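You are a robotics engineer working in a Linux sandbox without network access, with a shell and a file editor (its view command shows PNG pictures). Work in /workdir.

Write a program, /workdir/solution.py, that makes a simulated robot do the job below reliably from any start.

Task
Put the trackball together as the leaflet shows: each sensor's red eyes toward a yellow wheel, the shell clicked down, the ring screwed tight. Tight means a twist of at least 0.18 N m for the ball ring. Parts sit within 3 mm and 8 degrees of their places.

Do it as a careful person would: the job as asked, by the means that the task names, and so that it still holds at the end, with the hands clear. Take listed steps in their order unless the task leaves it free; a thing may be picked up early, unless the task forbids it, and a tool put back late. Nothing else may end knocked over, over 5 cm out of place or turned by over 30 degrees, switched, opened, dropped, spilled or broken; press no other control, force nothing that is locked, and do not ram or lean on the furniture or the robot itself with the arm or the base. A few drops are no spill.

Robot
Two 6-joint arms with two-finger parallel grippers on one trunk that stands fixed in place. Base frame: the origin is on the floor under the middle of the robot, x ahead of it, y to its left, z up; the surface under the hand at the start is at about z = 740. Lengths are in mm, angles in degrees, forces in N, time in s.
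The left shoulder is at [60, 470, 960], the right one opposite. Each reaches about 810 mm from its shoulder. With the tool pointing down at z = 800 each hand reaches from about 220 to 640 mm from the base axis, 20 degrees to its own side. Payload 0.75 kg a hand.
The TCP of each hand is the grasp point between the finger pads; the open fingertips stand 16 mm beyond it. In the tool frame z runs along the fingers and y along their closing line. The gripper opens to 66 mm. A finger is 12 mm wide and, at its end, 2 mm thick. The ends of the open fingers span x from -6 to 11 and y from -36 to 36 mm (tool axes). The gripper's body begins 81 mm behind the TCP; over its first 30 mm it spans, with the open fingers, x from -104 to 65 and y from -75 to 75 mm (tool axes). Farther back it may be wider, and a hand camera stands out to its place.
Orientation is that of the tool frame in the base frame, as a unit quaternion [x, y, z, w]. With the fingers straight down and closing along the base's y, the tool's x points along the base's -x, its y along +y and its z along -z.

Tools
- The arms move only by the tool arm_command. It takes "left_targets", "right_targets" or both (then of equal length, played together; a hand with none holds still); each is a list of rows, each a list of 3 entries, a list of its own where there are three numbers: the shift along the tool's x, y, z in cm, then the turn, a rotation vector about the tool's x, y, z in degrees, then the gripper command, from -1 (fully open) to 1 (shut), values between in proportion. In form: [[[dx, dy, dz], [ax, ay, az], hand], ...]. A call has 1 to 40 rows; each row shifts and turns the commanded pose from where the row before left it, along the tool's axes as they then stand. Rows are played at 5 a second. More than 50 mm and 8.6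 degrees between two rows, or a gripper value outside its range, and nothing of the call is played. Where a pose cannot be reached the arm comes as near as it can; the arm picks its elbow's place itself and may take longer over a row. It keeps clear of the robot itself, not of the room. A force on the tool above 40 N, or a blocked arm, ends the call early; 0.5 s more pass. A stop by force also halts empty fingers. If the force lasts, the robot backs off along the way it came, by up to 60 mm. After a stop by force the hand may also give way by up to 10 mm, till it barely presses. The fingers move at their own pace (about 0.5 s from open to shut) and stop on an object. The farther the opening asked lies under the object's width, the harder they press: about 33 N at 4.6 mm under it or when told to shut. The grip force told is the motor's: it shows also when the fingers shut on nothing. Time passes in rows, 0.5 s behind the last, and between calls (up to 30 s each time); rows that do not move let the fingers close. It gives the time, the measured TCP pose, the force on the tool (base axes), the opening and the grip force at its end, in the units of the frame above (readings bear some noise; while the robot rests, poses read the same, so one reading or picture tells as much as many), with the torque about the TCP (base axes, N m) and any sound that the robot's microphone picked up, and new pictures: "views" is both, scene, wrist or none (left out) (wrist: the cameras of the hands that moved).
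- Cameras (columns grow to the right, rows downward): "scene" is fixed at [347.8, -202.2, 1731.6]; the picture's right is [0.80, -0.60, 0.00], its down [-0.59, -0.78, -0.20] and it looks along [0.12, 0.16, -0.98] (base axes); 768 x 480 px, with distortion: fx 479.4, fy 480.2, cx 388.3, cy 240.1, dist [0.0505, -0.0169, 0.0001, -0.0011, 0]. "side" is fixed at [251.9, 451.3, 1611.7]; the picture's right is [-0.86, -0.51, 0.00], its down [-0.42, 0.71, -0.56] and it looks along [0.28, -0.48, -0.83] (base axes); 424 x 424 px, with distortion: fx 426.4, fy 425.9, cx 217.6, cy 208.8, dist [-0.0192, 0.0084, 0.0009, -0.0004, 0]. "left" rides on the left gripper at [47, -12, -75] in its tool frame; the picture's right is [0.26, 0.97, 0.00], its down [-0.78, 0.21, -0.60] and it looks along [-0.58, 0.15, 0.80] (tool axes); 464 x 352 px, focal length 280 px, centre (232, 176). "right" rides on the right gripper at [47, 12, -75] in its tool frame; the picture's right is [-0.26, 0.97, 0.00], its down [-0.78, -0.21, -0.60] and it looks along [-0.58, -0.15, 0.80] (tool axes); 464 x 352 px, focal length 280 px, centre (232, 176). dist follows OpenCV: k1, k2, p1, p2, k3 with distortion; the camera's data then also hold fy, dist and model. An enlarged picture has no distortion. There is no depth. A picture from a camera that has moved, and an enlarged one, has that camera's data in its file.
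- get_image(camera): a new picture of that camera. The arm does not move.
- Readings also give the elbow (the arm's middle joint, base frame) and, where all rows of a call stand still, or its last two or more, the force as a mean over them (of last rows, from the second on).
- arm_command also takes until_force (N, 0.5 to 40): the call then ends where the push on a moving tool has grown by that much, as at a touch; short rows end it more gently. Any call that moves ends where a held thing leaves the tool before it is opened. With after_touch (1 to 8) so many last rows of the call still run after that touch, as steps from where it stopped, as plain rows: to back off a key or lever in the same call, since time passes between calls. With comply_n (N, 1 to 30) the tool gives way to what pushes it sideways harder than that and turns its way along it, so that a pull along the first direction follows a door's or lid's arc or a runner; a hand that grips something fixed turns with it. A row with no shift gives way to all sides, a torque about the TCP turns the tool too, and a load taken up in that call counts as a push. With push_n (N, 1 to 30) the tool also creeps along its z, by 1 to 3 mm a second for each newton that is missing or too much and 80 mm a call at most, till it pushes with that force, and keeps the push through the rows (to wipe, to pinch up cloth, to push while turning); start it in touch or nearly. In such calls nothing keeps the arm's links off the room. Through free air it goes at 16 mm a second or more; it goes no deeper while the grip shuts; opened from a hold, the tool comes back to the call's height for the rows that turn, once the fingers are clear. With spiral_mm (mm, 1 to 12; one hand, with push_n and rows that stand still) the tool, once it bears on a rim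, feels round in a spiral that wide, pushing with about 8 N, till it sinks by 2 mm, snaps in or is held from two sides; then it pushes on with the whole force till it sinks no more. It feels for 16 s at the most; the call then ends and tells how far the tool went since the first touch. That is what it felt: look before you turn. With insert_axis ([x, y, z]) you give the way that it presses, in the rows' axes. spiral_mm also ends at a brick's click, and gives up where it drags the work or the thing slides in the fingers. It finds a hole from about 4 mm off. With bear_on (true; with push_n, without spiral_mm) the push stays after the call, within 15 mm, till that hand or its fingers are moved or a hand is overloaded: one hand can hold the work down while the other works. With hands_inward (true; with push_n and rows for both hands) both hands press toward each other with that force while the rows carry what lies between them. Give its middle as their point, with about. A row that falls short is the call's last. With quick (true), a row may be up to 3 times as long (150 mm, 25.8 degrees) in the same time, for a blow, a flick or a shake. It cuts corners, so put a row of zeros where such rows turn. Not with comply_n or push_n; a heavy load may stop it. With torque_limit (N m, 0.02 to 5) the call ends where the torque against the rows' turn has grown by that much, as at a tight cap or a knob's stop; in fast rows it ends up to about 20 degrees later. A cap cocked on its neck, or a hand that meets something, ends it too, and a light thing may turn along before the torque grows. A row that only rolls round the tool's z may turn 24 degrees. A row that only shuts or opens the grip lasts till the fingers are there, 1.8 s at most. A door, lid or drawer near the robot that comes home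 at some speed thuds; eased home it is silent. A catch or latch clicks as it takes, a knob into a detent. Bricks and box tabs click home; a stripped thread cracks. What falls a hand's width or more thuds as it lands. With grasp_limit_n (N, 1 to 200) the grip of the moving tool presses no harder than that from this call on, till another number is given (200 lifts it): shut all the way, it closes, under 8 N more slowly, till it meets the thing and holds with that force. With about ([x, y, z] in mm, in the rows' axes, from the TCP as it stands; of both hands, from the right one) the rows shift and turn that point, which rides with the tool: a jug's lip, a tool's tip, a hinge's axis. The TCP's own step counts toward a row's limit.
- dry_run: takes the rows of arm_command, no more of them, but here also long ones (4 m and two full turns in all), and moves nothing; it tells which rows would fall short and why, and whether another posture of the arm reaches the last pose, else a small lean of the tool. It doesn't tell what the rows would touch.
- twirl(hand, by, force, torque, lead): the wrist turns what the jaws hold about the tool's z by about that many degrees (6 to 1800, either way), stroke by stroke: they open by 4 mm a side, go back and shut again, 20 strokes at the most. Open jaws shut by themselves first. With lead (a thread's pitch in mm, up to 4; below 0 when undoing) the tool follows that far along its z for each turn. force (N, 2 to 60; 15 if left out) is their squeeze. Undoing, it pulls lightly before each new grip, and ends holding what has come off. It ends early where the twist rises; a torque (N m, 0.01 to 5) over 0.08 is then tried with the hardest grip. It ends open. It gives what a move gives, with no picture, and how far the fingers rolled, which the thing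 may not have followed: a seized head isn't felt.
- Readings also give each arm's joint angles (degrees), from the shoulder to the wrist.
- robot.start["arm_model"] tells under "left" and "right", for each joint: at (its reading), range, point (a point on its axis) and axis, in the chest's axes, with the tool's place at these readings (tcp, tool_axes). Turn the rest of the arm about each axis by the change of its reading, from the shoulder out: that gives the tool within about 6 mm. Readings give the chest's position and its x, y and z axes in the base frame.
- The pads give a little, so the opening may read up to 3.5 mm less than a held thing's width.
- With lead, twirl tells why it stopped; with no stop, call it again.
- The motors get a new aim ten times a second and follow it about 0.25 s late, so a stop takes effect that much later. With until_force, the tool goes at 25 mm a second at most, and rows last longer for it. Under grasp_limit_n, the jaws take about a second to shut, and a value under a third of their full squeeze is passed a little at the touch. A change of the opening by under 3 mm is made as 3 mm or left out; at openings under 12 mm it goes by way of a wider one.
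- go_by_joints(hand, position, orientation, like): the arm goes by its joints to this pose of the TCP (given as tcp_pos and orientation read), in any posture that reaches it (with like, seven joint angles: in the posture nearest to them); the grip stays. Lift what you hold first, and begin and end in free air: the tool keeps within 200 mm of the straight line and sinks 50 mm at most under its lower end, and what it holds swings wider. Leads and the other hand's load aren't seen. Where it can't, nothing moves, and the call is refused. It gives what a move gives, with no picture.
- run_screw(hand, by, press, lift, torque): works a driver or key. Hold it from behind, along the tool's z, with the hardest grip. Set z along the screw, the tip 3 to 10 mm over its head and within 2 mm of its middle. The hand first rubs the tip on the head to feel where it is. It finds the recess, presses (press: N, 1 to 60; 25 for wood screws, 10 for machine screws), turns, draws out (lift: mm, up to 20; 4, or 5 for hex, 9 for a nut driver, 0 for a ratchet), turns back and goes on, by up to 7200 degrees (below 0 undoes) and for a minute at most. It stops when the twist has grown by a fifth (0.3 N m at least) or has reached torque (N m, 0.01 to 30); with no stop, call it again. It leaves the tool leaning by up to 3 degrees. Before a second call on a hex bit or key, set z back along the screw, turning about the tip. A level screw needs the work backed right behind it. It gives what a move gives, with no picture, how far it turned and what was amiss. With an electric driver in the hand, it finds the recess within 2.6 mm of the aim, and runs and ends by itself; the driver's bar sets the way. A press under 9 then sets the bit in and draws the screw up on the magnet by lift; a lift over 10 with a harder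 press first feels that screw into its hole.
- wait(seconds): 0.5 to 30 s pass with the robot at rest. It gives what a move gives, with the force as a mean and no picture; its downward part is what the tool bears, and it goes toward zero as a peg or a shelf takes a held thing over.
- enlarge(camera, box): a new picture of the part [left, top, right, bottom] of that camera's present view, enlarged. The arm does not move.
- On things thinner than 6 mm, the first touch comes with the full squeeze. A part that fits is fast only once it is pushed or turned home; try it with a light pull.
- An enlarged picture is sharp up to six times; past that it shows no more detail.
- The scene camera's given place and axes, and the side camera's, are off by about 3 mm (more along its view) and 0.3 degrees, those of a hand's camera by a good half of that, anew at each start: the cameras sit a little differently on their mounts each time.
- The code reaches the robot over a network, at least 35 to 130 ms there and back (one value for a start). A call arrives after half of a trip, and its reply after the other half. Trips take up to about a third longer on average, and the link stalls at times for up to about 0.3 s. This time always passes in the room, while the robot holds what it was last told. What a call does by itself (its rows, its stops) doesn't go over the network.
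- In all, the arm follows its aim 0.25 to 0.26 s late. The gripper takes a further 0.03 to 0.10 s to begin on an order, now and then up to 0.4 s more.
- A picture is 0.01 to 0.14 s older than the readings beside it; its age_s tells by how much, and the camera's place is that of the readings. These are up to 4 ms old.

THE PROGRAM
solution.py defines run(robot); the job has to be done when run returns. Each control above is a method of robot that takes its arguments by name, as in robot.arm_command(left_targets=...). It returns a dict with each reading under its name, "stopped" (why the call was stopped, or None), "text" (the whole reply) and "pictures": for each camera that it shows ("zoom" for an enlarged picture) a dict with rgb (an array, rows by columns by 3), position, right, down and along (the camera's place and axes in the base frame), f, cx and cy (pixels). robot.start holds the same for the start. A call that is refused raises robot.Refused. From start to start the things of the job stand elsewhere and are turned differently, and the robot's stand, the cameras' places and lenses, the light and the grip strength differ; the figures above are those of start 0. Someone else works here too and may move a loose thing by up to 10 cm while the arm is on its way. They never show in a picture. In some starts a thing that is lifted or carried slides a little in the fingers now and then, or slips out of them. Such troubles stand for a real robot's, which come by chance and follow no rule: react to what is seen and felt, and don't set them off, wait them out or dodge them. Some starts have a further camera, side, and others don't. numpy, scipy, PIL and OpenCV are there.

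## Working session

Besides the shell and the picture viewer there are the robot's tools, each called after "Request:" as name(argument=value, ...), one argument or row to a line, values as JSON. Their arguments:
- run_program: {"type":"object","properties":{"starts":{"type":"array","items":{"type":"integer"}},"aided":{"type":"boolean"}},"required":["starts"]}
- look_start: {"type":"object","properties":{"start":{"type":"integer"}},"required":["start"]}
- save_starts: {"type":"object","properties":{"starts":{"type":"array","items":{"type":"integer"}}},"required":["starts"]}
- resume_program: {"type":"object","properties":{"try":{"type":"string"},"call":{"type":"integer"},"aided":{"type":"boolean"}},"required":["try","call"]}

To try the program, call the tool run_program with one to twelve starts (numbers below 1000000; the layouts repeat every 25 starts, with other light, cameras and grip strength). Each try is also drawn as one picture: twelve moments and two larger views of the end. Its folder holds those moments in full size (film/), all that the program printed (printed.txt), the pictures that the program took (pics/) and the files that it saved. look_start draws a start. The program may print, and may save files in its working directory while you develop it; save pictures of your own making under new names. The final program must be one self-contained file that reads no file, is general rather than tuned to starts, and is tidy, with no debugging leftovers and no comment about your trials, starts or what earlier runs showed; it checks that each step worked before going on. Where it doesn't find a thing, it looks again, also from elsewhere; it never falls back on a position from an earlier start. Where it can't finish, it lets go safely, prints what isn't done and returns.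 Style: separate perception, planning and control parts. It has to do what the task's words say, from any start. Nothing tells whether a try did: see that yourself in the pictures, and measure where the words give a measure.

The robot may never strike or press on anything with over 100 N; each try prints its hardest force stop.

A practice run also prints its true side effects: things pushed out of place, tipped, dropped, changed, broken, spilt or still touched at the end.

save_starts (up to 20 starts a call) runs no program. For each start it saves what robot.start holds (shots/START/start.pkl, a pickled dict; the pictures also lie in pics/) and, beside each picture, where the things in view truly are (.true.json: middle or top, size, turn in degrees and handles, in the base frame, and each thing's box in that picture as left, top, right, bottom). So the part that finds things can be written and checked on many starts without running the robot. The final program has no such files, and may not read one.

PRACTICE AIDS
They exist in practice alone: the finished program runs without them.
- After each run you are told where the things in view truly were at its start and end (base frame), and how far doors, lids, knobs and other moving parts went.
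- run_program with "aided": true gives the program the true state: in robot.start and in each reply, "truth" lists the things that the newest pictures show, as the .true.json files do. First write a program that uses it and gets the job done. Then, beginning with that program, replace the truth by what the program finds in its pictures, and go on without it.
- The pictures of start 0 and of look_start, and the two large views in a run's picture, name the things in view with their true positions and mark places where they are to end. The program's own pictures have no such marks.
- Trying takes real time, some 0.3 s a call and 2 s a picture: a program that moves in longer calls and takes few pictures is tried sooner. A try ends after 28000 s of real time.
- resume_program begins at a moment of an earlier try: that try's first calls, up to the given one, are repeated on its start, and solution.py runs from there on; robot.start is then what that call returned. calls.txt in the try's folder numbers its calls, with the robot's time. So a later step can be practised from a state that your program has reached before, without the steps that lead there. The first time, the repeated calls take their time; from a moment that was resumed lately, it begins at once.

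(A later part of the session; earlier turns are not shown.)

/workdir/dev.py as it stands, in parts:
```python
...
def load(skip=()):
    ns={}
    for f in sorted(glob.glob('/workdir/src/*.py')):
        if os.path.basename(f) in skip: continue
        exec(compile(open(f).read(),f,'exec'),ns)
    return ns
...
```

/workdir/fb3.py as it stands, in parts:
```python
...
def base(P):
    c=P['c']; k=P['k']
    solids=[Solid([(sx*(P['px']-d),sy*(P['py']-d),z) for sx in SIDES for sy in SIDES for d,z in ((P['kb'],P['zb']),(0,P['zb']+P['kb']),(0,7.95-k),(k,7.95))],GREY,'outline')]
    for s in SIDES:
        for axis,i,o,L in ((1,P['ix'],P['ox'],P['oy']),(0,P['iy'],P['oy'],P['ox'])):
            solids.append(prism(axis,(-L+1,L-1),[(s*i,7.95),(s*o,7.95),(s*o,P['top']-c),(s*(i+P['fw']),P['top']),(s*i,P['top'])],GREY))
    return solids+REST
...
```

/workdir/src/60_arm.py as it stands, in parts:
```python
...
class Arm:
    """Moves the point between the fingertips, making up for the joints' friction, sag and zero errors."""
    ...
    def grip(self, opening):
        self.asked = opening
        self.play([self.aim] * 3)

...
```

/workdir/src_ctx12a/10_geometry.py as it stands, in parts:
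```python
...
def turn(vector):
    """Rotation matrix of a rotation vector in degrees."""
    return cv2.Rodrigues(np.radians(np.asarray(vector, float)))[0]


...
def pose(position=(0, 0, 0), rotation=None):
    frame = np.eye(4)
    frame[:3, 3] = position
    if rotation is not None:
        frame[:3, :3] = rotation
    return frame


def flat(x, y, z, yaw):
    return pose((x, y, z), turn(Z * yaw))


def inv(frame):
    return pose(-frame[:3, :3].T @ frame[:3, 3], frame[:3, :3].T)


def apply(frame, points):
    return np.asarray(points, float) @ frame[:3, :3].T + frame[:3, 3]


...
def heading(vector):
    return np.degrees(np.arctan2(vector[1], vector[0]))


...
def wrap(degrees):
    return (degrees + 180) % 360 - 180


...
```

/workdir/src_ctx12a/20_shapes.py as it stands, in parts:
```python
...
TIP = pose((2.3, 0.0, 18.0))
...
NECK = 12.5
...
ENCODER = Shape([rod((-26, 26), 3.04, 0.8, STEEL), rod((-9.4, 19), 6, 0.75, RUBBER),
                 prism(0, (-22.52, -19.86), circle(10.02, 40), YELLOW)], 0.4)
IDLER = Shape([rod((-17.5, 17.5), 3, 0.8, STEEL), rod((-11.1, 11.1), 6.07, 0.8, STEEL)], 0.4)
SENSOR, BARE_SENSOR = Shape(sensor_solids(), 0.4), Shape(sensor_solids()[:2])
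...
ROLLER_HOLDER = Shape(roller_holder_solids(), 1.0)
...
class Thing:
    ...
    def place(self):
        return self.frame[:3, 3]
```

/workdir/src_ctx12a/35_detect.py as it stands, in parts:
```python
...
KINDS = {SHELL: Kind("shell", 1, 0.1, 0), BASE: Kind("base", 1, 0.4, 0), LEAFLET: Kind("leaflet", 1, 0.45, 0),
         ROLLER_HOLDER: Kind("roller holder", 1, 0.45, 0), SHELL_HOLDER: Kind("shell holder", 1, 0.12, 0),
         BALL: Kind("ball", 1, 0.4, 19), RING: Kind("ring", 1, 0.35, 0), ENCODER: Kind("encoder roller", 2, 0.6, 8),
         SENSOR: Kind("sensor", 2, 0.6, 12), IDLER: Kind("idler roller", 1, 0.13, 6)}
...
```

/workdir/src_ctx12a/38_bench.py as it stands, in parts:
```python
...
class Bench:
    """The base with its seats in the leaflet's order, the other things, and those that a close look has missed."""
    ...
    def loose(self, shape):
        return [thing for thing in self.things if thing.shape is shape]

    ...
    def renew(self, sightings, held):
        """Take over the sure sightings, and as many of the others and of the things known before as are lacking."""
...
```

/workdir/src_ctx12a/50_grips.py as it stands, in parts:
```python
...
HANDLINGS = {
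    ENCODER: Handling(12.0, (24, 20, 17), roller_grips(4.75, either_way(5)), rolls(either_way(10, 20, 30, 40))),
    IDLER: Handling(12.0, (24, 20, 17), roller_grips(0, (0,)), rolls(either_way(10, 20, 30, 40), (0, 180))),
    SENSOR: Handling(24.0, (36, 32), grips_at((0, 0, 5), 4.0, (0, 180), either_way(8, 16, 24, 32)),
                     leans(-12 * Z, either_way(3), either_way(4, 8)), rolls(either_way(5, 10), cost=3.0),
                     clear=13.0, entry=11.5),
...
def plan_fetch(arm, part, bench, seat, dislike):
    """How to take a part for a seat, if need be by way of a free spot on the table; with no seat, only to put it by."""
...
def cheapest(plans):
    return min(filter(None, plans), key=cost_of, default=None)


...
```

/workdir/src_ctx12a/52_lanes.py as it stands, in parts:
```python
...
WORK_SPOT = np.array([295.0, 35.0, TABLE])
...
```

```bash
cd /workdir && cat src/40_chain.py src/45_room.py src/60_arm.py
```

```text
# ----------------------------------------------------------------------------- planning: the arm's kinematics

JOINTS = [0, 1, 3, 4, 5, 6]
WRIST_REACH = 592.0


class Chain:
    """Kinematics of one arm up to the point between its fingertips, with joint angles in degrees."""

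    def __init__(self, model, chest):
        self.rest = np.array(model["at"], float)[JOINTS]
        self.limits = np.array(model["range"], float)[JOINTS]
        self.points = apply(chest, np.array(model["point"], float)[JOINTS])
        self.axes = unit(np.array(model["axis"], float)[JOINTS]) @ chest[:3, :3].T
        self.tool = chest @ pose(model["tcp"], Rotation.from_matrix(np.array(model["tool_axes"]).T).as_matrix()) @ TIP
        self.roll_sign = np.sign(self.axes[5] @ self.tool[:3, 2])

    def links(self, joints):
        """The tool's pose, and each joint's point and axis."""
        rotation, shift, points, axes = np.eye(3), np.zeros(3), [], []
        for point, axis, change in zip(self.points, self.axes, joints - self.rest):
            points.append(rotation @ point + shift)
            axes.append(rotation @ axis)
            rotation = rotation @ turn(axis * change)
            shift = points[-1] - rotation @ point
        return pose(shift, rotation) @ self.tool, np.array(points), np.array(axes)

    def forward(self, joints):
        return self.links(joints)[0]

    def jacobian(self, joints):
        """The tool's pose, and its shift (mm) and turn (degrees) per degree of each joint."""
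        tool, points, axes = self.links(joints)
        return tool, np.r_[np.radians(np.cross(axes, tool[:3, 3] - points)).T, axes.T]

    def inverse(self, target, joints):
        """Joint angles near the given ones that reach the target, or None."""
        joints = np.array(joints, float)
        for _ in range(25):
            tool, jacobian = self.jacobian(joints)
            error = np.r_[target[:3, 3] - tool[:3, 3], turn_of(target[:3, :3] @ tool[:3, :3].T)]
            if np.abs(error).max() < 0.002:
                return joints
            step = np.linalg.solve(jacobian.T @ jacobian + 1e-5 * np.eye(6), jacobian.T @ error)
            joints += step / max(1.0, np.abs(step).max() / 25)
        return None

    def wrist(self, target):
        """Where the wrist is, from the shoulder, with the hand at the target."""
        return apply(target, apply(inv(self.tool), self.points[4])) - self.points[1]

    def stretch(self, target):
        """A cost of coming near the end of the arm's reach."""
        length = np.linalg.norm(self.wrist(target))
        return max(0.0, length - (WRIST_REACH - 22)) if length < WRIST_REACH else np.inf

    def strain(self, *targets):
        """A cost of the last joint nearing its limit at the targets; infinite if it must unwind or one is too far."""
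        postures = [self.reach(target) for target in targets]
        if any(joints is None for joints in postures):
            return np.inf
        rolls = np.array(postures)[:, 5]
        return 0.8 * max(0.0, np.abs(rolls).max() - 144) if np.abs(rolls).max() < 164 and np.ptp(rolls) < 90 else np.inf

    def reach(self, target):
        """Joint angles, elbow up and well within the limits, that reach the target, or None."""
        wrist = self.wrist(target)
        if np.linalg.norm(wrist) > WRIST_REACH:
            return None
        seed = np.array([-heading(wrist), 35.0, 75.0, 0.0, 60.0, 0.0])
        rest = self.forward(seed)[:3, :3].T @ target[:3, :3]
        seed[5] = self.roll_sign * heading(rest[:2, 0] + [rest[1, 1], -rest[0, 1]])
        joints = self.inverse(target, seed)
        if joints is None:
            return None
        joints[5] = wrap(joints[5])
        roomy = (joints > self.limits[:, 0] + 7).all() and (joints < self.limits[:, 1] - 7).all()
        return joints if roomy and joints[4] > 12 and abs(joints[3]) < 85 else None

    def leaning(self, target):
        """The target, leaned away from the shoulder no more than it takes to reach it, or None."""
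        across = unit(np.cross(target[:3, 3] - self.points[1], Z))
        for lean in range(0, 61, 3):
            hand = pose(target[:3, 3], turn(across * lean) @ target[:3, :3])
            if self.reach(hand) is not None:
                return hand
        return None
# ----------------------------------------------------------------------------- planning: room for the hand

def finger_points():
    """Points over one finger whose gripping face lies at y = 0."""
    rings = []
    for height in np.r_[0:24:2.0, 24:81:7.0]:
        xs, ys = (-5 - 0.37 * height, 5 + 0.2 * height), (0.09 * height, 2 + 0.445 * height)
        ring = grid(xs, ys, -height, 2.5 if height < 24 else 8.0)
        rings.append(ring[np.isin(ring[:, 0], xs) | np.isin(ring[:, 1], ys)])
    return np.concatenate(rings)


FINGER_POINTS = finger_points()
BODY_POINTS = np.r_[grid((-107, 63), (-75, 75), -99, 15.0), grid((-107, 63), (-75, 75), -129, 15.0),
                    grid((25, 85), (-45, 45), -82, 15.0)]


def room(hand, opening, bodies, reach=25.0):
    """How far the fingers, and how far the gripper's body, keep from the table, the robot's deck and the bodies."""
    side, bodies = FINGER_POINTS + Y * opening / 2, [*bodies, (DECK, np.eye(4))]
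    return [distance(apply(hand, points), bodies, reach) for points in (np.r_[side, side * [1, -1, 1]], BODY_POINTS)]


def distance(points, bodies, reach=25.0):
    least = min(reach, points[:, 2].min() - TABLE)
    for shape, frame in bodies:
        local = apply(inv(frame), points)
        local = local[((local > shape.corners.min(0) - least) & (local < shape.corners.max(0) + least)).all(1)]
        if len(local):
            least = min(least, shape.clearance(local).min())
        if least < 0:
            break
    return least
# ----------------------------------------------------------------------------- control: one arm

SLACK = np.array([0.31, 0.66, 0.42, 0.07, 0.08, 0.23])
AIM_SCATTER = np.array([0.11, 0.16, 0.23, 0.13, 0.22, 0.19])
STIFFNESS = np.radians([45.0, 150.0, 170.0, 10.0, 37.0, 10.0]) * 1000
ZERO_SPREAD = np.array([0.7, 0.7, 1.0, 1.5, 2.0, 2.0])
ZERO_DRIFT = np.array([0.1, 0.15, 0.15, 0.3, 0.3, 0.3])
FULL_OPENING = 66.0
TRANSIT = TABLE + 105
NO_FORCE = np.zeros(3)


class Setback(Exception):
    """A step did not go as planned; the job looks again and retries."""


class Arm:
    """Moves the point between the fingertips, making up for the joints' friction, sag and zero errors."""

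    def __init__(self, robot, side):
        start = robot.start
        self.robot, self.side, self.sign = robot, side, 1 if side == "left" else -1
        chest = pose(start["chest position"], Rotation.from_matrix(np.array(start["chest axes"]).T).as_matrix())
        self.chain = Chain(start["arm_model"][side], chest)
        self.home = pose((120, 230 * self.sign, 950), DOWN)
        self.zero_error, self.zero_spread = np.zeros(6), np.diag(ZERO_SPREAD ** 2)
        self.sag = np.array([0.0, 0.32, -0.55, 0.0, -0.08, 0.0])
        self.sag_spread = np.square([0.03, 0.15, 0.15, 0.04, 0.05, 0.05])
        self.sounds = ""
        self.take(start)
        self.aim, self.learnt_at, self.asked = self.hand, self.joints, FULL_OPENING
        lens = apply(inv(self.hand), start["pictures"][side]["position"])
        self.mount = pose(lens, turn(Z * -15 * self.sign) @ turn(Y * -36.65) @ turn(Z * 90))
        self.calibrated = self.oriented = False
        self.load = self.handling = None

    def take(self, reply):
        def read(name):
            return np.array(reply[f"{self.side}_{name}"], float)

        reading = pose(read("tcp_pos"), Rotation.from_quat(read("orientation")).as_matrix()) @ TIP
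        rough = read("joint angles")[JOINTS]
        exact = self.chain.inverse(reading, rough)
        self.joints = rough if exact is None else exact
        self.opening, self.twist = float(read("gripper_width")), -read("wrist_torque") @ reading[:3, 2]
        self.sounds += "".join(line for line in reply["text"].splitlines() if line.startswith("heard"))
        self.force = read("ft_force")
        CLOCK[0] = reply["time_s"]  #dev
        if "heard" in reply["text"]: log('   SOUND', [l for l in reply['text'].splitlines() if 'heard' in l][:2])  #dev

    def call(self, control, **arguments):
        try:
            reply = control(**arguments)
        except self.robot.Refused as refusal:
            raise Setback(f"a move of the {self.side} arm was refused: {refusal}") from refusal
        self.take(reply)
        if reply["stopped"]:
            self.aim = self.chain.forward(self.joints)
            raise Setback(f"the {self.side} arm was {reply['stopped']}")
        if "out of reach" in reply["text"]:
            log(reply["text"])  #dev
            self.aim = self.aim_for(self.joints)
            raise Setback(f"the {self.side} arm fell short")

    @property
    def hand(self):
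        return self.chain.forward(self.joints + self.zero_error)

    @property
    def rolled(self):
        """The last joint's angle, counted about the tool's z."""
        return self.joints[5] * self.chain.roll_sign

    @property
    def carried(self):
        """The load where it is now."""
        return Thing(self.load.shape, self.hand @ self.load.frame)

    def learn_errors(self, seen, known, doubt):
        """Revise the joints' zero errors by a thing seen at one pose and known, within doubt, to be at another.

        Returns the seen pose as the revised hand has it.
        """
        held = inv(self.hand) @ seen
        drift = ZERO_DRIFT * min(1.0, 0.15 + np.abs(self.joints - self.learnt_at).max() / 40)
        self.zero_spread += np.diag(drift ** 2)
        _, points, axes = self.chain.links(self.joints + self.zero_error)
        effect = np.r_[np.radians(np.cross(axes, seen[:3, 3] - points)).T, axes.T]
        miss = np.r_[known[:3, 3] - seen[:3, 3], turn_of(known[:3, :3] @ seen[:3, :3].T)]
        spread = effect @ self.zero_spread @ effect.T + np.diag(np.square(doubt))
        gain = self.zero_spread @ effect.T @ np.linalg.inv(spread)
        self.zero_error = self.zero_error + gain @ miss
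        self.zero_spread -= gain @ effect @ self.zero_spread
        self.learnt_at = self.joints
        return self.hand @ held

    def doubt_errors(self):
        self.zero_spread, self.oriented = np.diag(ZERO_SPREAD ** 2), False

    def send(self, steps):
        """Play (shift, turn) steps of the TCP, rounded as the robot rounds them, and keep track of the aim."""
        grip = float(np.clip(1 - 2 * self.asked / FULL_OPENING, -1, 1))
        for first in range(0, len(steps), 40):
            rows = []
            for shift, spin in steps[first:first + 40]:
                self.aim = stepped(self.aim, shift, spin)
                rows.append([(shift / 10).round(2).tolist(), spin.tolist(), grip])
            self.call(self.robot.arm_command, **{f"{self.side}_targets": rows})

    def play(self, aims):
        here, steps = self.aim, []
        for aim in aims:
            distance, twist = gap(here @ inv(TIP), aim @ inv(TIP))
            for left in range(int(max(distance / 45, twist / 8.3)) + 1, 0, -1):
                change = TIP @ inv(here) @ blend(here, aim, 1 / left) @ inv(TIP)
                steps.append((change[:3, 3].round(1), turn_of(change[:3, :3]).round(1)))
                here = stepped(here, *steps[-1])
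        self.send(steps)

    def aim_for(self, readings, way=0.0, force=NO_FORCE):
        """The aim that holds the joints at these readings while they go that way and the hand exerts that force."""
        tool, jacobian = self.chain.jacobian(readings)
        lever = np.linalg.norm((apply(tool, -110 * Z) - self.chain.points[1])[:2])
        lead = way * SLACK + jacobian[:3].T @ force * np.degrees(1) / STIFFNESS
        return self.chain.forward(readings + self.sag + lead - 0.00315 * lever * np.eye(6)[1])

    def follow(self, *legs, force=NO_FORCE, onward=None):
        """Run through legs of true joint angles; returns how far each joint ends short, and whether it moved.

        On the last leg the joints take up their slack toward the change of angles that is to follow, if one is given.
        """
        here, aims, moved = self.joints, [], False
        for leg in legs:
            readings = np.array(leg) - self.zero_error
            ways = np.clip(np.diff(np.r_[[here], readings], axis=0) * len(leg) / 0.06, -1, 1)
            moved |= np.abs(ways[-1]) > 0.9
            if leg is legs[-1] and onward is not None:
                ways[:] = np.clip(onward / 0.08, -1, 1)
            aims += [self.aim_for(joints, way, force) for joints, way in zip([here, *readings], [ways[0], *ways])]
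            aims.append(aims[-1])
            self.sag_spread += (AIM_SCATTER / 3) ** 2 * min(1.0, 0.1 + np.abs(readings[-1] - here).max() / 40)
            here = readings[-1]
        self.play(aims)
        return here - self.joints, moved

    def follow_freely(self, *legs, onward=None):
        """Follow legs through free air, and learn the joints' sag from where they end."""
        short, moved = self.follow(*legs, onward=onward)
        gain = moved * self.sag_spread / (self.sag_spread + AIM_SCATTER ** 2)
        self.sag += gain * np.clip(short, -1.0, 1.0)
        self.sag_spread *= 1 - gain

    def line(self, start, end, step):
        """True joint angles along a straight line, easing in and out."""
        distance, twist = gap(start, end)
        leg = [self.joints + self.zero_error]
        for share in eased(int(max(distance / step, twist / 4)) + 1, 0.5):
            leg.append(self.chain.inverse(blend(start, end, share), leg[-1]))
            if leg[-1] is None:
                raise Setback(f"the {self.side} arm cannot reach")
        return leg[1:]

    def glide(self, target, step=6.0):
        self.follow_freely(self.line(self.hand, target, step))

    def reachable(self, target):
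        hand = self.chain.leaning(target)
        if hand is None:
            raise Setback(f"the {self.side} arm cannot reach")
        return hand

    def back_off(self, height, step):
        self.glide(self.reachable(above(self.hand, height)), step)

    def raised(self, hand):
        return self.reachable(shifted(hand, Z * max(0.0, TRANSIT - hand[2, 3])))

    def rise(self):
        if self.hand[2, 3] < TRANSIT - 8:
            self.glide(self.raised(self.hand), 9.0)

    def swing(self, target):
        """Go by the joints, at a height between those of both ends."""
        start, end = self.joints + self.zero_error, self.chain.reach(target)
        distance, twist = gap(self.hand, target)
        leg = []
        for share in eased(int(max(distance / 26, twist / 4.7, *np.abs(end - start) / (4, 4, 4, 4, 4, 5))) + 2, 0.7):
            joints = start + (end - start) * share
            hand = self.chain.forward(joints)
            hand[2, 3] = self.hand[2, 3] + (target[2, 3] - self.hand[2, 3]) * share
            levelled = self.chain.inverse(hand, joints)
            leg.append(joints if levelled is None else levelled)
        self.follow_freely(leg)

    def travel(self, target):
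        """Go to a pose in free air; unless it is near, go up, across and down."""
        target = self.reachable(target)
        far = np.linalg.norm((target - self.hand)[:2, 3]) > 35
        if far or np.abs(self.chain.reach(target) - self.joints).max() > 40:
            self.rise()
            self.swing(self.raised(target))
        if gap(self.hand, target)[0] > 4 or not far:
            self.glide(target, 8.0)

    def park(self):
        if gap(self.hand, self.home)[0] > 40:
            self.rise()
            self.swing(self.home)

    def go_home(self):
        """Park by the robot's own joint move, which also makes the aim known."""
        if self.hand[2, 3] < TRANSIT + 55:
            self.park()
        joints = self.chain.reach(self.home)
        aim = self.aim_for(joints - self.zero_error)
        tcp = aim @ inv(TIP)
        self.call(self.robot.go_by_joints, hand=self.side, position=tcp[:3, 3].tolist(),
                  orientation=Rotation.from_matrix(tcp[:3, :3]).as_quat().tolist(),
                  like=np.insert(joints, 2, 0.0).tolist())
        self.aim = aim

    def settle(self, target, within, way=-Z):
        """Come onto the target along the way that leads on from it, until the hand is that near to it sideways."""
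        over = shifted(target, -2.5 * way)
        for tries in range(12):
            last = self.line(over, target, 3.0)
            onward = self.line(target, shifted(target, 12 * way), 12.0)[-1] - last[-1]
            self.follow_freely(self.line(self.hand, over, 3.0), last, onward=onward)
            miss = np.abs(self.hand[:3, 3] - target[:3, 3])
            log('      try', (self.hand - target)[:3, 3], 'q', self.joints, 'dq', self.joints + self.zero_error - last[-1], 'on', onward, 'sag', self.sag, self.force)  #dev
            if max(*miss[:2], miss[2] - 1.0) < within * (1 + max(0, tries - 4) / 4):
                log('   settled', tries + 1, rel(target, self.hand))  #dev
                return
        raise Setback(f"the {self.side} hand does not come to rest at its place")

    def nudge(self, shift):
        """Shift the aim slowly without turning it, which the arm does most truly."""
        count = int(np.ceil(np.linalg.norm(shift) / 0.9))
        self.play([shifted(self.aim, shift * (k + 1) / count) for k in range(count)])

    def sink(self, target, way=-Z):
        """Go that way until the hand is level with the target or held up; returns how far it is short."""
        lag = 0.0
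        while True:
            short = (target - self.hand)[:3, 3] @ way
            if short < 0.6 or lag > (5.5 if self.force[2] > 5.5 else 10):
                return short
            step = np.clip(short, 1.0, 4.0)
            self.nudge(way * step)
            lag += step - (short - (target - self.hand)[:3, 3] @ way)
            log('      sink', rel(target, self.hand), 'lag %.1f' % lag, self.force)  #dev

    def enclose(self, hand, clear, play):
        """Lower the open fingers from that high to a grip, centred within that play; returns whether they got there."""
        way = (hand - above(hand, 1))[:3, 3]
        for height in (clear, 1.5):
            self.settle(above(hand, height), 0.8, way)
            if self.sink(hand, way) > 3.0:
                return False
            if abs((inv(hand) @ self.hand)[1, 3]) < play:
                break
        return True

    def lean(self, hand, force, rows=3):
        """Aim so far beyond the given pose that the soft joints press with this force there."""
        readings = self.chain.inverse(hand, self.joints + self.zero_error) - self.zero_error
        way = np.clip(self.chain.jacobian(readings)[1][:3].T @ force * np.degrees(10) / STIFFNESS, -1, 1)
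        aim = self.aim_for(readings, way, force)
        self.play([blend(self.aim, aim, min(1.0, (k + 1) / rows)) for k in range(rows + 1)])

    def relax(self):
        self.lean(self.hand, NO_FORCE, 2)

    def haul(self, path, friction):
        """Drag what the fingers hold through these poses, making up for its friction and for what the hand lags."""
        lag = np.zeros(3)
        for target in path:
            way = unit((target - self.hand)[:3, 3] * [1, 1, 0])
            self.follow(self.line(self.hand, target, 5.0), force=friction * way + lag)
            lag += 0.08 * (target - self.hand)[:3, 3] * [1, 1, 0]
            log('      haul', (target - self.hand)[:3, 3], lag, self.force, self.opening)  #dev
            if np.linalg.norm(lag) > 8:
                raise Setback("the base does not slide")
        self.relax()

    def roll(self, degrees, pace):
        """Turn the last joint alone, by at most pace degrees a row."""
        count = max(1, int(np.ceil(abs(degrees) / pace)))
        self.send([(np.zeros(3), Z * round(degrees / count, 1))] * count)

    def idle_twist(self):
        """What the twist reads while the empty hand rolls on by a few degrees."""
        readings = []
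        for _ in range(3):
            self.roll(2, 2)
            readings.append(self.twist)
        return np.mean(readings)

    def grip(self, opening):
        self.asked = opening
        self.play([self.aim] * 3)

    def let_go(self, opening):
        self.relax()
        self.load = None
        self.grip(opening)


def stepped(aim, shift, spin):
    return aim @ inv(TIP) @ pose(shift, turn(spin)) @ TIP


def eased(count, ease):
    """Shares of a way, from just after 0 to 1, closer together at both ends."""
    shares = (np.arange(count) + 1) / count
    return shares - ease * np.sin(2 * np.pi * shares) / (2 * np.pi)
```

```bash
cd /workdir && export OMP_NUM_THREADS=1 OPENBLAS_NUM_THREADS=1 && cat lab.py | head -20 && cat > tp5.py <<'E'
from lab import *
import sys
BY={v[0]:k for k,v in KINDS.items()}
FOUND=pickle.load(open('found.pkl','rb'))
class Rb: pass
def vangle(grip):
    eye=apply(grip@inv(TIP),(47,0,-75)); s=np.sign(grip[0,0]); return np.degrees(np.arctan2(-s*-eye[0],eye[2]-12))
H=HANDLINGS[SENSOR]; G0=list(H.grips)
def one(s,k,extra):
    H.grips=sorted([(c+extra*(abs(vangle(g))<16),g) for c,g in G0],key=cost_of)
    rng=np.random.default_rng(s*100+k)
    r=Rb(); r.start=pickle.load(open(f'shots/{s}/start.pkl','rb')); arms=[Arm(r,'left'),Arm(r,'right')]
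    b=Bench(); b.renew([(2,Thing(BY[n],f)) for n,f in FOUND[s]],[])
    yaw=rng.uniform(-180,180); neck=WORK_SPOT+np.r_[rng.uniform(-15,20),rng.uniform(-25,25),0]
    b.base.frame=flat(*neck,yaw)@pose((0,-NECK,0))
    b.things=[t for t in b.things if t.shape not in (ENCODER,IDLER)]
    for seat in b.seats[:4]: seat.filled=True
    far=max(b.loose(SENSOR),key=lambda t:t.place[0]); b.things=[t for t in b.things if t.shape is not SENSOR]
    h=b.loose(ROLLER_HOLDER)[0]
    t=Thing(SENSOR,flat(*far.place[:2],762,heading(h.frame[:3,0])+180*(abs(wrap(heading(h.frame[:3,0])-heading(far.frame[:3,0])))>90))@pose(rotation=turn(Y*rng.uniform(0,6))@turn(X*rng.uniform(-1.5,1.5))))
    seat=b.seats[4]
    p=cheapest([plan_fetch(a,t,b,seat,lambda h:0) for a in arms])
    if not p or not p.progress: return None
    return round(vangle(p.grip)),p.cost-extra*(abs(vangle(p.grip))<16),p.arm.side
print(sorted({round(vangle(g)) for c,g in G0}))
R={e:[one(s,k,e) for s in range(25) for k in range(3)] for e in (0,15,40)}
for e,r in R.items(): print(e,sorted(collections.Counter(x[0] for x in r if x).items()),sum(x is None for x in r),np.percentile([x[1] for x in r if x],[50,90,100]))
for a,b,c in zip(*R.values()):
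    if a and abs(a[0])<16: print(a,b,c)
E
time python tp5.py
```

```text
from dev import *
import time
SHAPES={'trackball base':BASE,'encoder roller':ENCODER,'sensor board':SENSOR,'idler roller':IDLER,'trackball shell':SHELL,'ball ring':RING,'tracker ball':BALL,'shell holder':SHELL_HOLDER,'roller holder':ROLLER_HOLDER}
DROP={'trackball base':12,'trackball shell':16,'ball ring':5,'shell holder':14,'roller holder':14}
def truth_things(reply):
    out=[]
    for t in reply['truth'] if isinstance(reply['truth'],list) else reply['truth']['things']:
        if t['name'] in SHAPES or t['name']=='tracker ball':
            c=np.array(t['centre'],float); c[2]-=DROP.get(t['name'],0)
            out.append(Thing(SHAPES.get(t['name']),flat(*c,t['yaw'])))
    return out
N=[0]
def note(tag,view,items=(),others=(),k=1.5):
    N[0]+=1
    cv2.imwrite('dbg_%02d_%s.jpg'%(N[0],tag),draw(view,items,others,k=k,gain=1.3))
    pickle.dump((view.picture,view.frame,[f for s,f in items]),open('dbg_%02d_%s.pkl'%(N[0],tag),'wb'))
def fmt(F): return '[%.1f %.1f %.1f | %.1f %.1f yaw %.1f]'%(*F[:3,3],*np.degrees(np.arcsin(F[2,:2])),heading(F[:3,0]))
def rel(A,B):
    D=inv(A)@B; return '(%.2f %.2f %.2f | %.1f %.1f %.1f)'%(*D[:3,3],*turn_of(D[:3,:3]))
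class Proxy:
[-6, 3, 11, 20, 29, 37, 46, 54, 62]
0 [(3, 1), (11, 6), (20, 18), (29, 41), (37, 7), (46, 1), (54, 1)] 0 [ 8.87 32.1  62.08]
15 [(20, 21), (29, 41), (37, 8), (46, 3), (54, 2)] 0 [ 8.87 32.1  62.08]
40 [(20, 21), (29, 41), (37, 8), (46, 3), (54, 2)] 0 [ 8.87 32.1  62.08]
(11, np.float64(20.2422550051675), 'left') (46, np.float64(21.21118896003533), 'left') (46, np.float64(21.21118896003533), 'left')
(11, np.float64(27.724428896585167), 'left') (20, np.float64(30.664610565801716), 'left') (20, np.float64(30.664610565801716), 'left')
(11, np.float64(43.74563776080382), 'left') (37, np.float64(45.176921909784035), 'left') (37, np.float64(45.176921909784035), 'left')
(11, np.float64(23.714953587284477), 'left') (46, np.float64(26.08879079520078), 'left') (46, np.float64(26.08879079520078), 'left')
(11, np.float64(51.72115709147716), 'left') (20, np.float64(56.344972947032744), 'left') (20, np.float64(56.344972947032744), 'left')
(3, np.float64(39.40431001581904), 'left') (54, np.float64(44.82086418471057), 'left') (54, np.float64(44.82086418471057), 'left')
(11, np.float64(22.850532559839202), 'left') (20, np.float64(23.670812181724273), 'left') (20, np.float64(23.670812181724273), 'left')
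real	0m23.960s
user	0m23.400s
sys	0m0.341s
```

```bash
cd /workdir && ls runs | sed 's/_start.*//' | sort | uniq -c | tail -22 | tr '\n' ' '; echo; for d in runs/04[0-9]_* runs/05*; do [ -f $d/printed.txt ] && grep -H -i "slip\|left the\|left its\|stopped\|Not done" $d/printed.txt | cut -c1-230; done | head -70
```

```text
     12 032       1 033       1 034       1 035       1 036       1 037       1 038       4 039       1 040      12 041       1 042       1 043       1 044       1 045      12 046      12 047      12 048       6 049      12 050      12 051      12 052       3 053 
runs/041_start103/printed.txt:Not done: the sensor is not fitted; the shell is not fitted; the ball is not fitted; the ring is not fitted; the ring is not tight.
runs/041_start105/printed.txt:Setback: the left arm was stopped in row 5 (left hand): the held thing left the tool; the commanded pose is now the measured one.
runs/041_start108/printed.txt:Not done: the sensor is not fitted; the shell is not fitted; the ball is not fitted; the ring is not fitted; the ring is not tight.
runs/041_start113/printed.txt:Setback: the right arm was stopped in row 4 (right hand): the held thing left the tool; the commanded pose is now the measured one.
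runs/041_start113/printed.txt:Setback: the right arm was stopped in row 5 (right hand): the held thing left the tool; the commanded pose is now the measured one.
runs/041_start113/printed.txt:Not done: the sensor is not fitted; the sensor is not fitted; the shell is not fitted; the ball is not fitted; the ring is not fitted; the ring is not tight.
runs/041_start117/printed.txt:Not done: the idler roller is not fitted; the sensor is not fitted; the sensor is not fitted; the shell is not fitted; the ball is not fitted; the ring is not fitted; the ring is not tight.
runs/041_start122/printed.txt:Setback: the left arm was stopped in row 4 (left hand): the held thing left the tool; the commanded pose is now the measured one.
runs/041_start122/printed.txt:Setback: the left arm was stopped in row 1 (left hand): the held thing left the tool; the commanded pose is now the measured one.
runs/041_start126/printed.txt:Setback: the left arm was stopped in row 1 (left hand): the force on the tool passed its limit at 45 N (the readings are from after the stop); the commanded pose is now the measured one.
runs/041_start126/printed.txt:Not done: the ring is not fitted; the ring is not tight.
runs/046_start106/printed.txt:Setback: the left arm was stopped in row 3 (left hand): the held thing left the tool; the commanded pose is now the measured one.
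runs/046_start113/printed.txt:Setback: the right arm was stopped in row 6 (right hand): the held thing left the tool; the commanded pose is now the measured one.
runs/046_start113/printed.txt:Setback: the right arm was stopped in row 5 (right hand): the held thing left the tool; the commanded pose is now the measured one.
runs/046_start113/printed.txt:Setback: the right arm was stopped in row 5 (right hand): the held thing left the tool; the commanded pose is now the measured one.
runs/046_start116/printed.txt:Setback: the right arm was stopped in row 1 (right hand): the held thing left the tool; the commanded pose is now the measured one.
runs/046_start126/printed.txt:Not done: the idler roller is not fitted; the sensor is not fitted; the sensor is not fitted; the shell is not fitted; the ball is not fitted; the ring is not fitted; the ring is not tight.
runs/047_start132/printed.txt:Setback: the right arm was stopped in row 7 (right hand): the held thing left the tool; the commanded pose is now the measured one.
runs/047_start132/printed.txt:Setback: the right arm was stopped in row 6 (right hand): the held thing left the tool; the commanded pose is now the measured one.
runs/048_start127/printed.txt:Setback: the right arm was stopped in row 6 (right hand): the held thing left the tool; the commanded pose is now the measured one.
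runs/048_start128/printed.txt:Setback: the right arm was stopped in row 10 (right hand): the held thing left the tool; the commanded pose is now the measured one.
runs/048_start145/printed.txt:Not done: the sensor is not fitted; the shell is not fitted; the ball is not fitted; the ring is not fitted; the ring is not tight.
runs/048_start147/printed.txt:Setback: the left arm was stopped in row 4 (left hand): the held thing left the tool; the commanded pose is now the measured one.
runs/048_start149/printed.txt:Setback: the left arm was stopped in row 4 (left hand): the held thing left the tool; the commanded pose is now the measured one.
runs/048_start155/printed.txt:Not done: the sensor is not fitted; the shell is not fitted; the ball is not fitted; the ring is not fitted; the ring is not tight.
runs/048_start157/printed.txt:Setback: the right arm was stopped in row 5 (right hand): the held thing left the tool; the commanded pose is now the measured one.
runs/048_start157/printed.txt:Setback: the right arm was stopped in row 5 (right hand): the held thing left the tool; the commanded pose is now the measured one.
runs/048_start157/printed.txt:Not done: the sensor is not fitted; the sensor is not fitted; the shell is not fitted; the ball is not fitted; the ring is not fitted; the ring is not tight.
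runs/048_start163/printed.txt:Setback: the right arm was stopped in row 4 (right hand): the held thing left the tool; the commanded pose is now the measured one.
runs/049_start19/printed.txt:Not done: the sensor is not fitted; the ring is not tight.
runs/049_start20/printed.txt:Not done: the sensor is not fitted; the ring is not tight.
runs/049_start22/printed.txt:Setback: the left arm was stopped in row 5 (left hand): the held thing left the tool; the commanded pose is now the measured one.
runs/049_start4/printed.txt:Setback: the left arm was stopped in row 25 (left hand): the held thing left the tool; the commanded pose is now the measured one.
runs/049_start4/printed.txt:Not done: the sensor is not fitted; the ring is not tight.
runs/049_start7/printed.txt:Setback: the right arm was stopped in row 6 (right hand): the held thing left the tool; the commanded pose is now the measured one.
runs/049_start7/printed.txt:Setback: the right arm was stopped in row 3 (right hand): the held thing left the tool; the commanded pose is now the measured one.
runs/049_start7/printed.txt:Setback: the right arm was stopped in row 6 (right hand): the held thing left the tool; the commanded pose is now the measured one.
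runs/050_start133/printed.txt:Setback: the right arm was stopped in row 9 (right hand): the held thing left the tool; the commanded pose is now the measured one.
runs/050_start138/printed.txt:Setback: the right arm was stopped in row 5 (right hand): the held thing left the tool; the commanded pose is now the measured one.
runs/050_start157/printed.txt:Setback: the right arm was stopped in row 5 (right hand): the held thing left the tool; the commanded pose is now the measured one.
runs/050_start169/printed.txt:Setback: the right arm was stopped in row 5 (right hand): the held thing left the tool; the commanded pose is now the measured one.
runs/050_start170/printed.txt:Setback: the right arm was stopped in row 33 (right hand): the held thing left the tool; the commanded pose is now the measured one.
runs/052_start213/printed.txt:Setback: the right arm was stopped in row 6 (right hand): the held thing left the tool; the commanded pose is now the measured one.
runs/052_start219/printed.txt:Setback: the left arm was stopped in row 14 (left hand): the held thing left the tool; the commanded pose is now the measured one.
runs/052_start219/printed.txt:Not done: the sensor is not fitted; the shell is not fitted; the ball is not fitted; the ring is not fitted; the ring is not tight.
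runs/053_start19/printed.txt:Setback: the right arm was stopped in row 1 (right hand): the held thing left the tool; the commanded pose is now the measured one.
runs/053_start219/printed.txt:Setback: the right arm was stopped in row 8 (right hand): the held thing left the tool; the commanded pose is now the measured one.
```

```bash
cd /workdir; cat src/35_detect.py
```

```text
# ----------------------------------------------------------------------------- perception: finding the things

def colour_cues(tones):
    """For each kind of surface, how much every pixel of a map looks like it."""
    light, warm = tones.mean(-1), tones[..., 0] - tones[..., 2]
    green = tones[..., 1] - (tones[..., 0] + tones[..., 2]) / 2
    plain = ramp(np.abs(warm), 0.3, 0.16) * ramp(np.abs(green), 0.17, 0.09)
    return {"dark": ramp(light, -0.45, -0.75) * plain,
            "dim": ramp(light, 0.1, -0.1) * plain,
            "pale": ramp(light, -0.45, -0.15) * plain,
            "bright": ramp(light - cv2.GaussianBlur(light, (0, 0), 7), 0.0, 0.05) * plain,
            "blue": ramp(warm, -0.1, -0.22),
            "holder": ramp(warm, -0.1, -0.22),
            "red": ramp(warm, 0.2, 0.5) * ramp(green, -0.1, -0.25),
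            "yellow": cv2.dilate(ramp(warm, 0.2, 0.55) * ramp(green, -0.05, 0.05), np.ones((3, 3))),
            "green": cv2.dilate(ramp(green, 0.08, 0.2) * ramp(warm, 0.2, 0.0), np.ones((3, 3)))}


def edge_cues(tones, seen):
    """Cosine and sine of twice the direction across the edges of a map; both fade to nothing away from edges."""
    dx, dy = np.gradient(cv2.GaussianBlur(tones, (0, 0), 0.6), axis=(0, 1))
    xx, yy, xy = (cv2.GaussianBlur((a * b).mean(-1), (0, 0), 0.8) for a, b in ((dx, dx), (dy, dy), (dx, dy)))
    scale = xx + yy + max(0.01 ** 2, 5 * np.median((xx + yy)[seen]))
    return {"edge cos": (xx - yy) / scale, "edge sin": 2 * xy / scale}


def border(half_x, half_y, count=5, middle=(0, 0)):
    """Points along a rectangle, each with the direction across it."""
    along = np.linspace(-0.8, 0.8, count)
    return np.r_[across(spots(along * half_x, (-half_y, half_y)) + middle, 90),
                 across(spots((-half_x, half_x), along * half_y) + middle, 0)]


def rim(radius, count, middle=(0, 0)):
    return across(circle(radius, count) + middle, np.arange(count) * 360 / count)


def across(points, directions):
    return np.insert(points, 2, directions, axis=1)


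def holder_marks(half_width):
    return [("holder", 8, border(half_width - 7, 72, 6)), ("holder", 8, border(40, 40, 3)),
            ("-holder", 10, border(half_width + 8, 96, 6)), ("edge", 10, border(half_width, 85, 6))]


HOLDERS = (ROLLER_HOLDER, SHELL_HOLDER)
YAWS = dict.fromkeys((*HOLDERS, LEAFLET), (-135, -45)) | {BALL: (0, 1), RING: (0, 1), IDLER: (0, 180), SENSOR: (0, 180)}

# What a thing shows from above: a cue (with "-", its absence), its height over the table, and where it shows.
MARKS = {
    BASE: [("edge", 8, border(53, 65.5, 6)), ("dim", 8, spots((-35, 35), (-30, 5, 50))),
           ("green", 10, spots((-37, -14, 14, 37), (-50,)))],
    SHELL: [("edge", 35, border(55, 67.5, 6)), ("pale", 36, border(40, 35, 3, (0, 15))),
            ("edge", 40, np.r_[rim(20.5, 12, (0, NECK)), rim(25, 12, (0, NECK))]),
            ("edge", 38, np.r_[border(19.8, 10.7, 2, (-25.2, -49.7)), border(19.8, 10.7, 2, (25.2, -49.7))])],
    BALL: [("red", 30, circle(14, 8)), ("red", 30, circle(6, 3)), ("-red", 30, circle(25, 8))],
    RING: [("edge", 17, rim(26.3, 20)), ("edge", 17, rim(17.3, 16)), ("blue", 17, circle(21.5, 12))],
    ENCODER: [("dark", 15, spots((-4, 2, 8, 14), (-2, 2))), ("yellow", 17, spots((-21,), (-6, 0, 6))),
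              ("-dark", 15, spots((-2, 5, 12), (-11, 11)))],
    IDLER: [("bright", 12, spots((-7, 0, 7), (-2.5, 2.5))), ("-bright", 12, spots((-7, 0, 7), (-8.5, 8.5))),
            ("-blue", 12, spots((-14, -7, 0, 7, 14), (0,))), ("edge", 12, across(spots((-11, 11), (-3.5, 0, 3.5)), 0)),
            *[("edge", 12, across(spots((-7, -2, 2, 7), (s * 6,)), 90)) for s in SIDES]],
    SENSOR: [("green", 24, spots((0,), (-9, -3, 3, 9))), ("-green", 24, circle(22, 8))],
    ROLLER_HOLDER: holder_marks(85),
    SHELL_HOLDER: holder_marks(110),
    LEAFLET: [("edge", 2, across(spots(range(-200, 201, 20), (0,)), 90)),
              ("-edge", 2, across(spots((-228, -218, 218, 228), (0,)), 90)),
              ("pale", 8, spots(range(-200, 201, 20), (5,))), ("pale", 0, spots(range(-200, 201, 20), (-25,)))],
}


def candidates(chart, shape, count):
    """The places where the map looks most like the shape's marks: (score, x, y, yaw), the best first."""
    size = np.abs(shape.corners[:, :2]).max()
    step, pad = (1, 40) if size < 27 else (3, 240)
    layers = [np.pad(chart.cue(name.strip("-"), height, 0.4 * step + 0.3), pad) for name, height, _ in MARKS[shape]]
    rows, columns = chart.seen.shape
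    best, best_yaw = 0.0, 0.0
    for yaw in np.arange(*YAWS.get(shape, (-180, 180)), min(250 // size, 10)):
        score = 1.0
        for layer, (name, _, points) in zip(layers, MARKS[shape]):
            offsets = np.round(points[:, :2] @ turn(Z * yaw)[:2, :2].T).astype(int) + pad
            phases = np.exp(-2j * np.radians(points[:, -1] + yaw)).tolist() if "edge" in name else [1] * len(points)
            total = sum(phase * layer[i:i + rows:step, j:j + columns:step] for phase, (i, j) in zip(phases, offsets))
            share = np.maximum(total.real / len(points), 0)
            score = score * (1 - share if name[0] == "-" else share)
        best, best_yaw = np.maximum(best, score), np.where(score > best, yaw, best_yaw)
    peaks = np.argwhere((best == ndimage.maximum_filter(best, int(max(size, 20) / step))) & (best > 0.002))
    found = []
    for i, j in sorted(peaks.tolist(), key=lambda peak: -best[tuple(peak)]):
        x, y = TABLE_XS[0] + i * step, TABLE_YS[0] + j * step
        if len(found) < count and all(np.hypot(x - other[1], y - other[2]) > 10 for other in found):
            found.append((best[i, j], x, y, best_yaw[i, j]))
    return found


# The kinds of things in the order in which they are sought; sure is the score from which a find is trusted,
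# rise the height of the thing's origin over what it lies on.
Kind = collections.namedtuple("Kind", "name count sure rise")
KINDS = {SHELL: Kind("shell", 1, 0.1, 0), BASE: Kind("base", 1, 0.4, 0), LEAFLET: Kind("leaflet", 1, 0.45, 0),
         ROLLER_HOLDER: Kind("roller holder", 1, 0.45, 0), SHELL_HOLDER: Kind("shell holder", 1, 0.12, 0),
         BALL: Kind("ball", 1, 0.4, 19), RING: Kind("ring", 1, 0.35, 0), ENCODER: Kind("encoder roller", 2, 0.6, 8),
         SENSOR: Kind("sensor", 2, 0.6, 12), IDLER: Kind("idler roller", 1, 0.13, 6)}
FIXTURES = (*HOLDERS, LEAFLET)
LEAST_TRUST = 0.35
LEVEL_SLACK = (40, 40, 0.1, 0.1, 0.1, 20)


def support(things, points, margin=0.0):
    """The height of the table or holder under each point; a holder counts from that margin within its rim."""
    heights = np.full(len(points), TABLE)
    for holder in [thing for thing in things if thing.shape in HOLDERS]:
        within = apply(inv(holder.frame), points) * [1, 1, 0] + Z * PLATE / 2
        heights[holder.shape.clearance(within) < -margin] = TABLE + PLATE
    return heights


def things_on(chart):
    """What a map shows or may show, as (trust, thing), each fitted to the best picture of it; a trust of 1 is sure."""
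    sightings, things = [], []
    for shape, kind in KINDS.items():
        for rank, (score, x, y, yaw) in enumerate(candidates(chart, shape, kind.count + 2)):
            trust = score / kind.sure if rank < kind.count else min(score / kind.sure, 0.8)
            if trust < (1 if shape in FIXTURES else LEAST_TRUST):
                break
            large = shape in (*FIXTURES, BASE, SHELL)
            height = TABLE + 8 * (shape is SHELL) if large else support(things, [(x, y, TABLE)])[0]
            frame = flat(x, y, height + kind.rise, yaw)
            if shape not in (LEAFLET, SENSOR):
                others = [thing.body for thing in things if thing.shape is SHELL and shape in HOLDERS]
                frame = matches(chart.view_of(frame[:3, 3]), shape, [frame], others, 9, LEVEL_SLACK)[0].frame
            sightings.append((trust, Thing(shape, frame)))
            if trust >= 1:
                things.append(sightings[-1][1])
                blank = {"holder": 0.0} if shape in HOLDERS else dict.fromkeys(chart.cues, 0.0) | {"holder": 0.6}
                chart.erase(things[-1], blank)
    return sightings


def is_same(thing, other):
    return thing.shape is other.shape and gap(thing.frame, other.frame)[0] < 20
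```

```bash
cd /workdir && for f in runs/04[1678]_*/log.txt runs/05[03]_*/log.txt; do awk -v f=$f '/ pick /{p=$3" "$4} / seat /{p=p" (seating)"} /left the tool/{print f, $1, p}' $f; done | sed 's/runs.//; s/.log.txt//' ; echo; for d in 048_start145 048_start155 048_start157 046_start126; do echo == $d; sort runs/$d/printed.txt | uniq -c | sort -rn | head -6 | cut -c1-160; done
```

```text
046_start106 59 base left
046_start113 60 base right
046_start113 114 base right
046_start113 183 base right
046_start116 462 shell right (seating)
047_start132 65 base right
047_start132 121 base right
048_start127 538 shell right (seating)
048_start128 515 shell right
048_start147 91 base left
048_start149 51 base left
048_start157 69 base right
048_start157 127 base right
048_start163 65 base right
050_start133 511 shell right (seating)
050_start138 70 base right
050_start157 77 base right
050_start169 76 base right
050_start170 505 shell right (seating)
053_start19 65 base right
053_start219 737 shell right

== 048_start145
     22 Setback: the sensor is not where it was.
      2 Setback: the grip on the sensor failed.
      1 Setback: the sensor cannot be seated as it is held.
      1 Not done: the sensor is not fitted; the shell is not fitted; the ball is not fitted; the ring is not fitted; the ring is not tight.
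== 048_start155
     24 Setback: the sensor is not where it was.
      1 Setback: the sensor cannot be seated as it is held.
      1 Not done: the sensor is not fitted; the shell is not fitted; the ball is not fitted; the ring is not fitted; the ring is not tight.
== 048_start157
     20 Setback: the sensor is not where it was.
      2 Setback: the right arm was stopped in row 5 (right hand): the held thing left the tool; the commanded pose is now the measured one.
      1 Setback: the sensor cannot be seated as it is held.
      1 Setback: the grip on the encoder roller failed.
      1 Setback: the base is not where it was.
      1 Not done: the sensor is not fitted; the sensor is not fitted; the shell is not fitted; the ball is not fitted; the ring is not fitted; the ring is not t
== 046_start126
     23 Setback: there is no room to take the idler roller.
      1 Setback: the idler roller is out of reach.
      1 Setback: the grip on the idler roller failed.
      1 Not done: the idler roller is not fitted; the sensor is not fitted; the sensor is not fitted; the shell is not fitted; the ball is not fitted; the ring 
```

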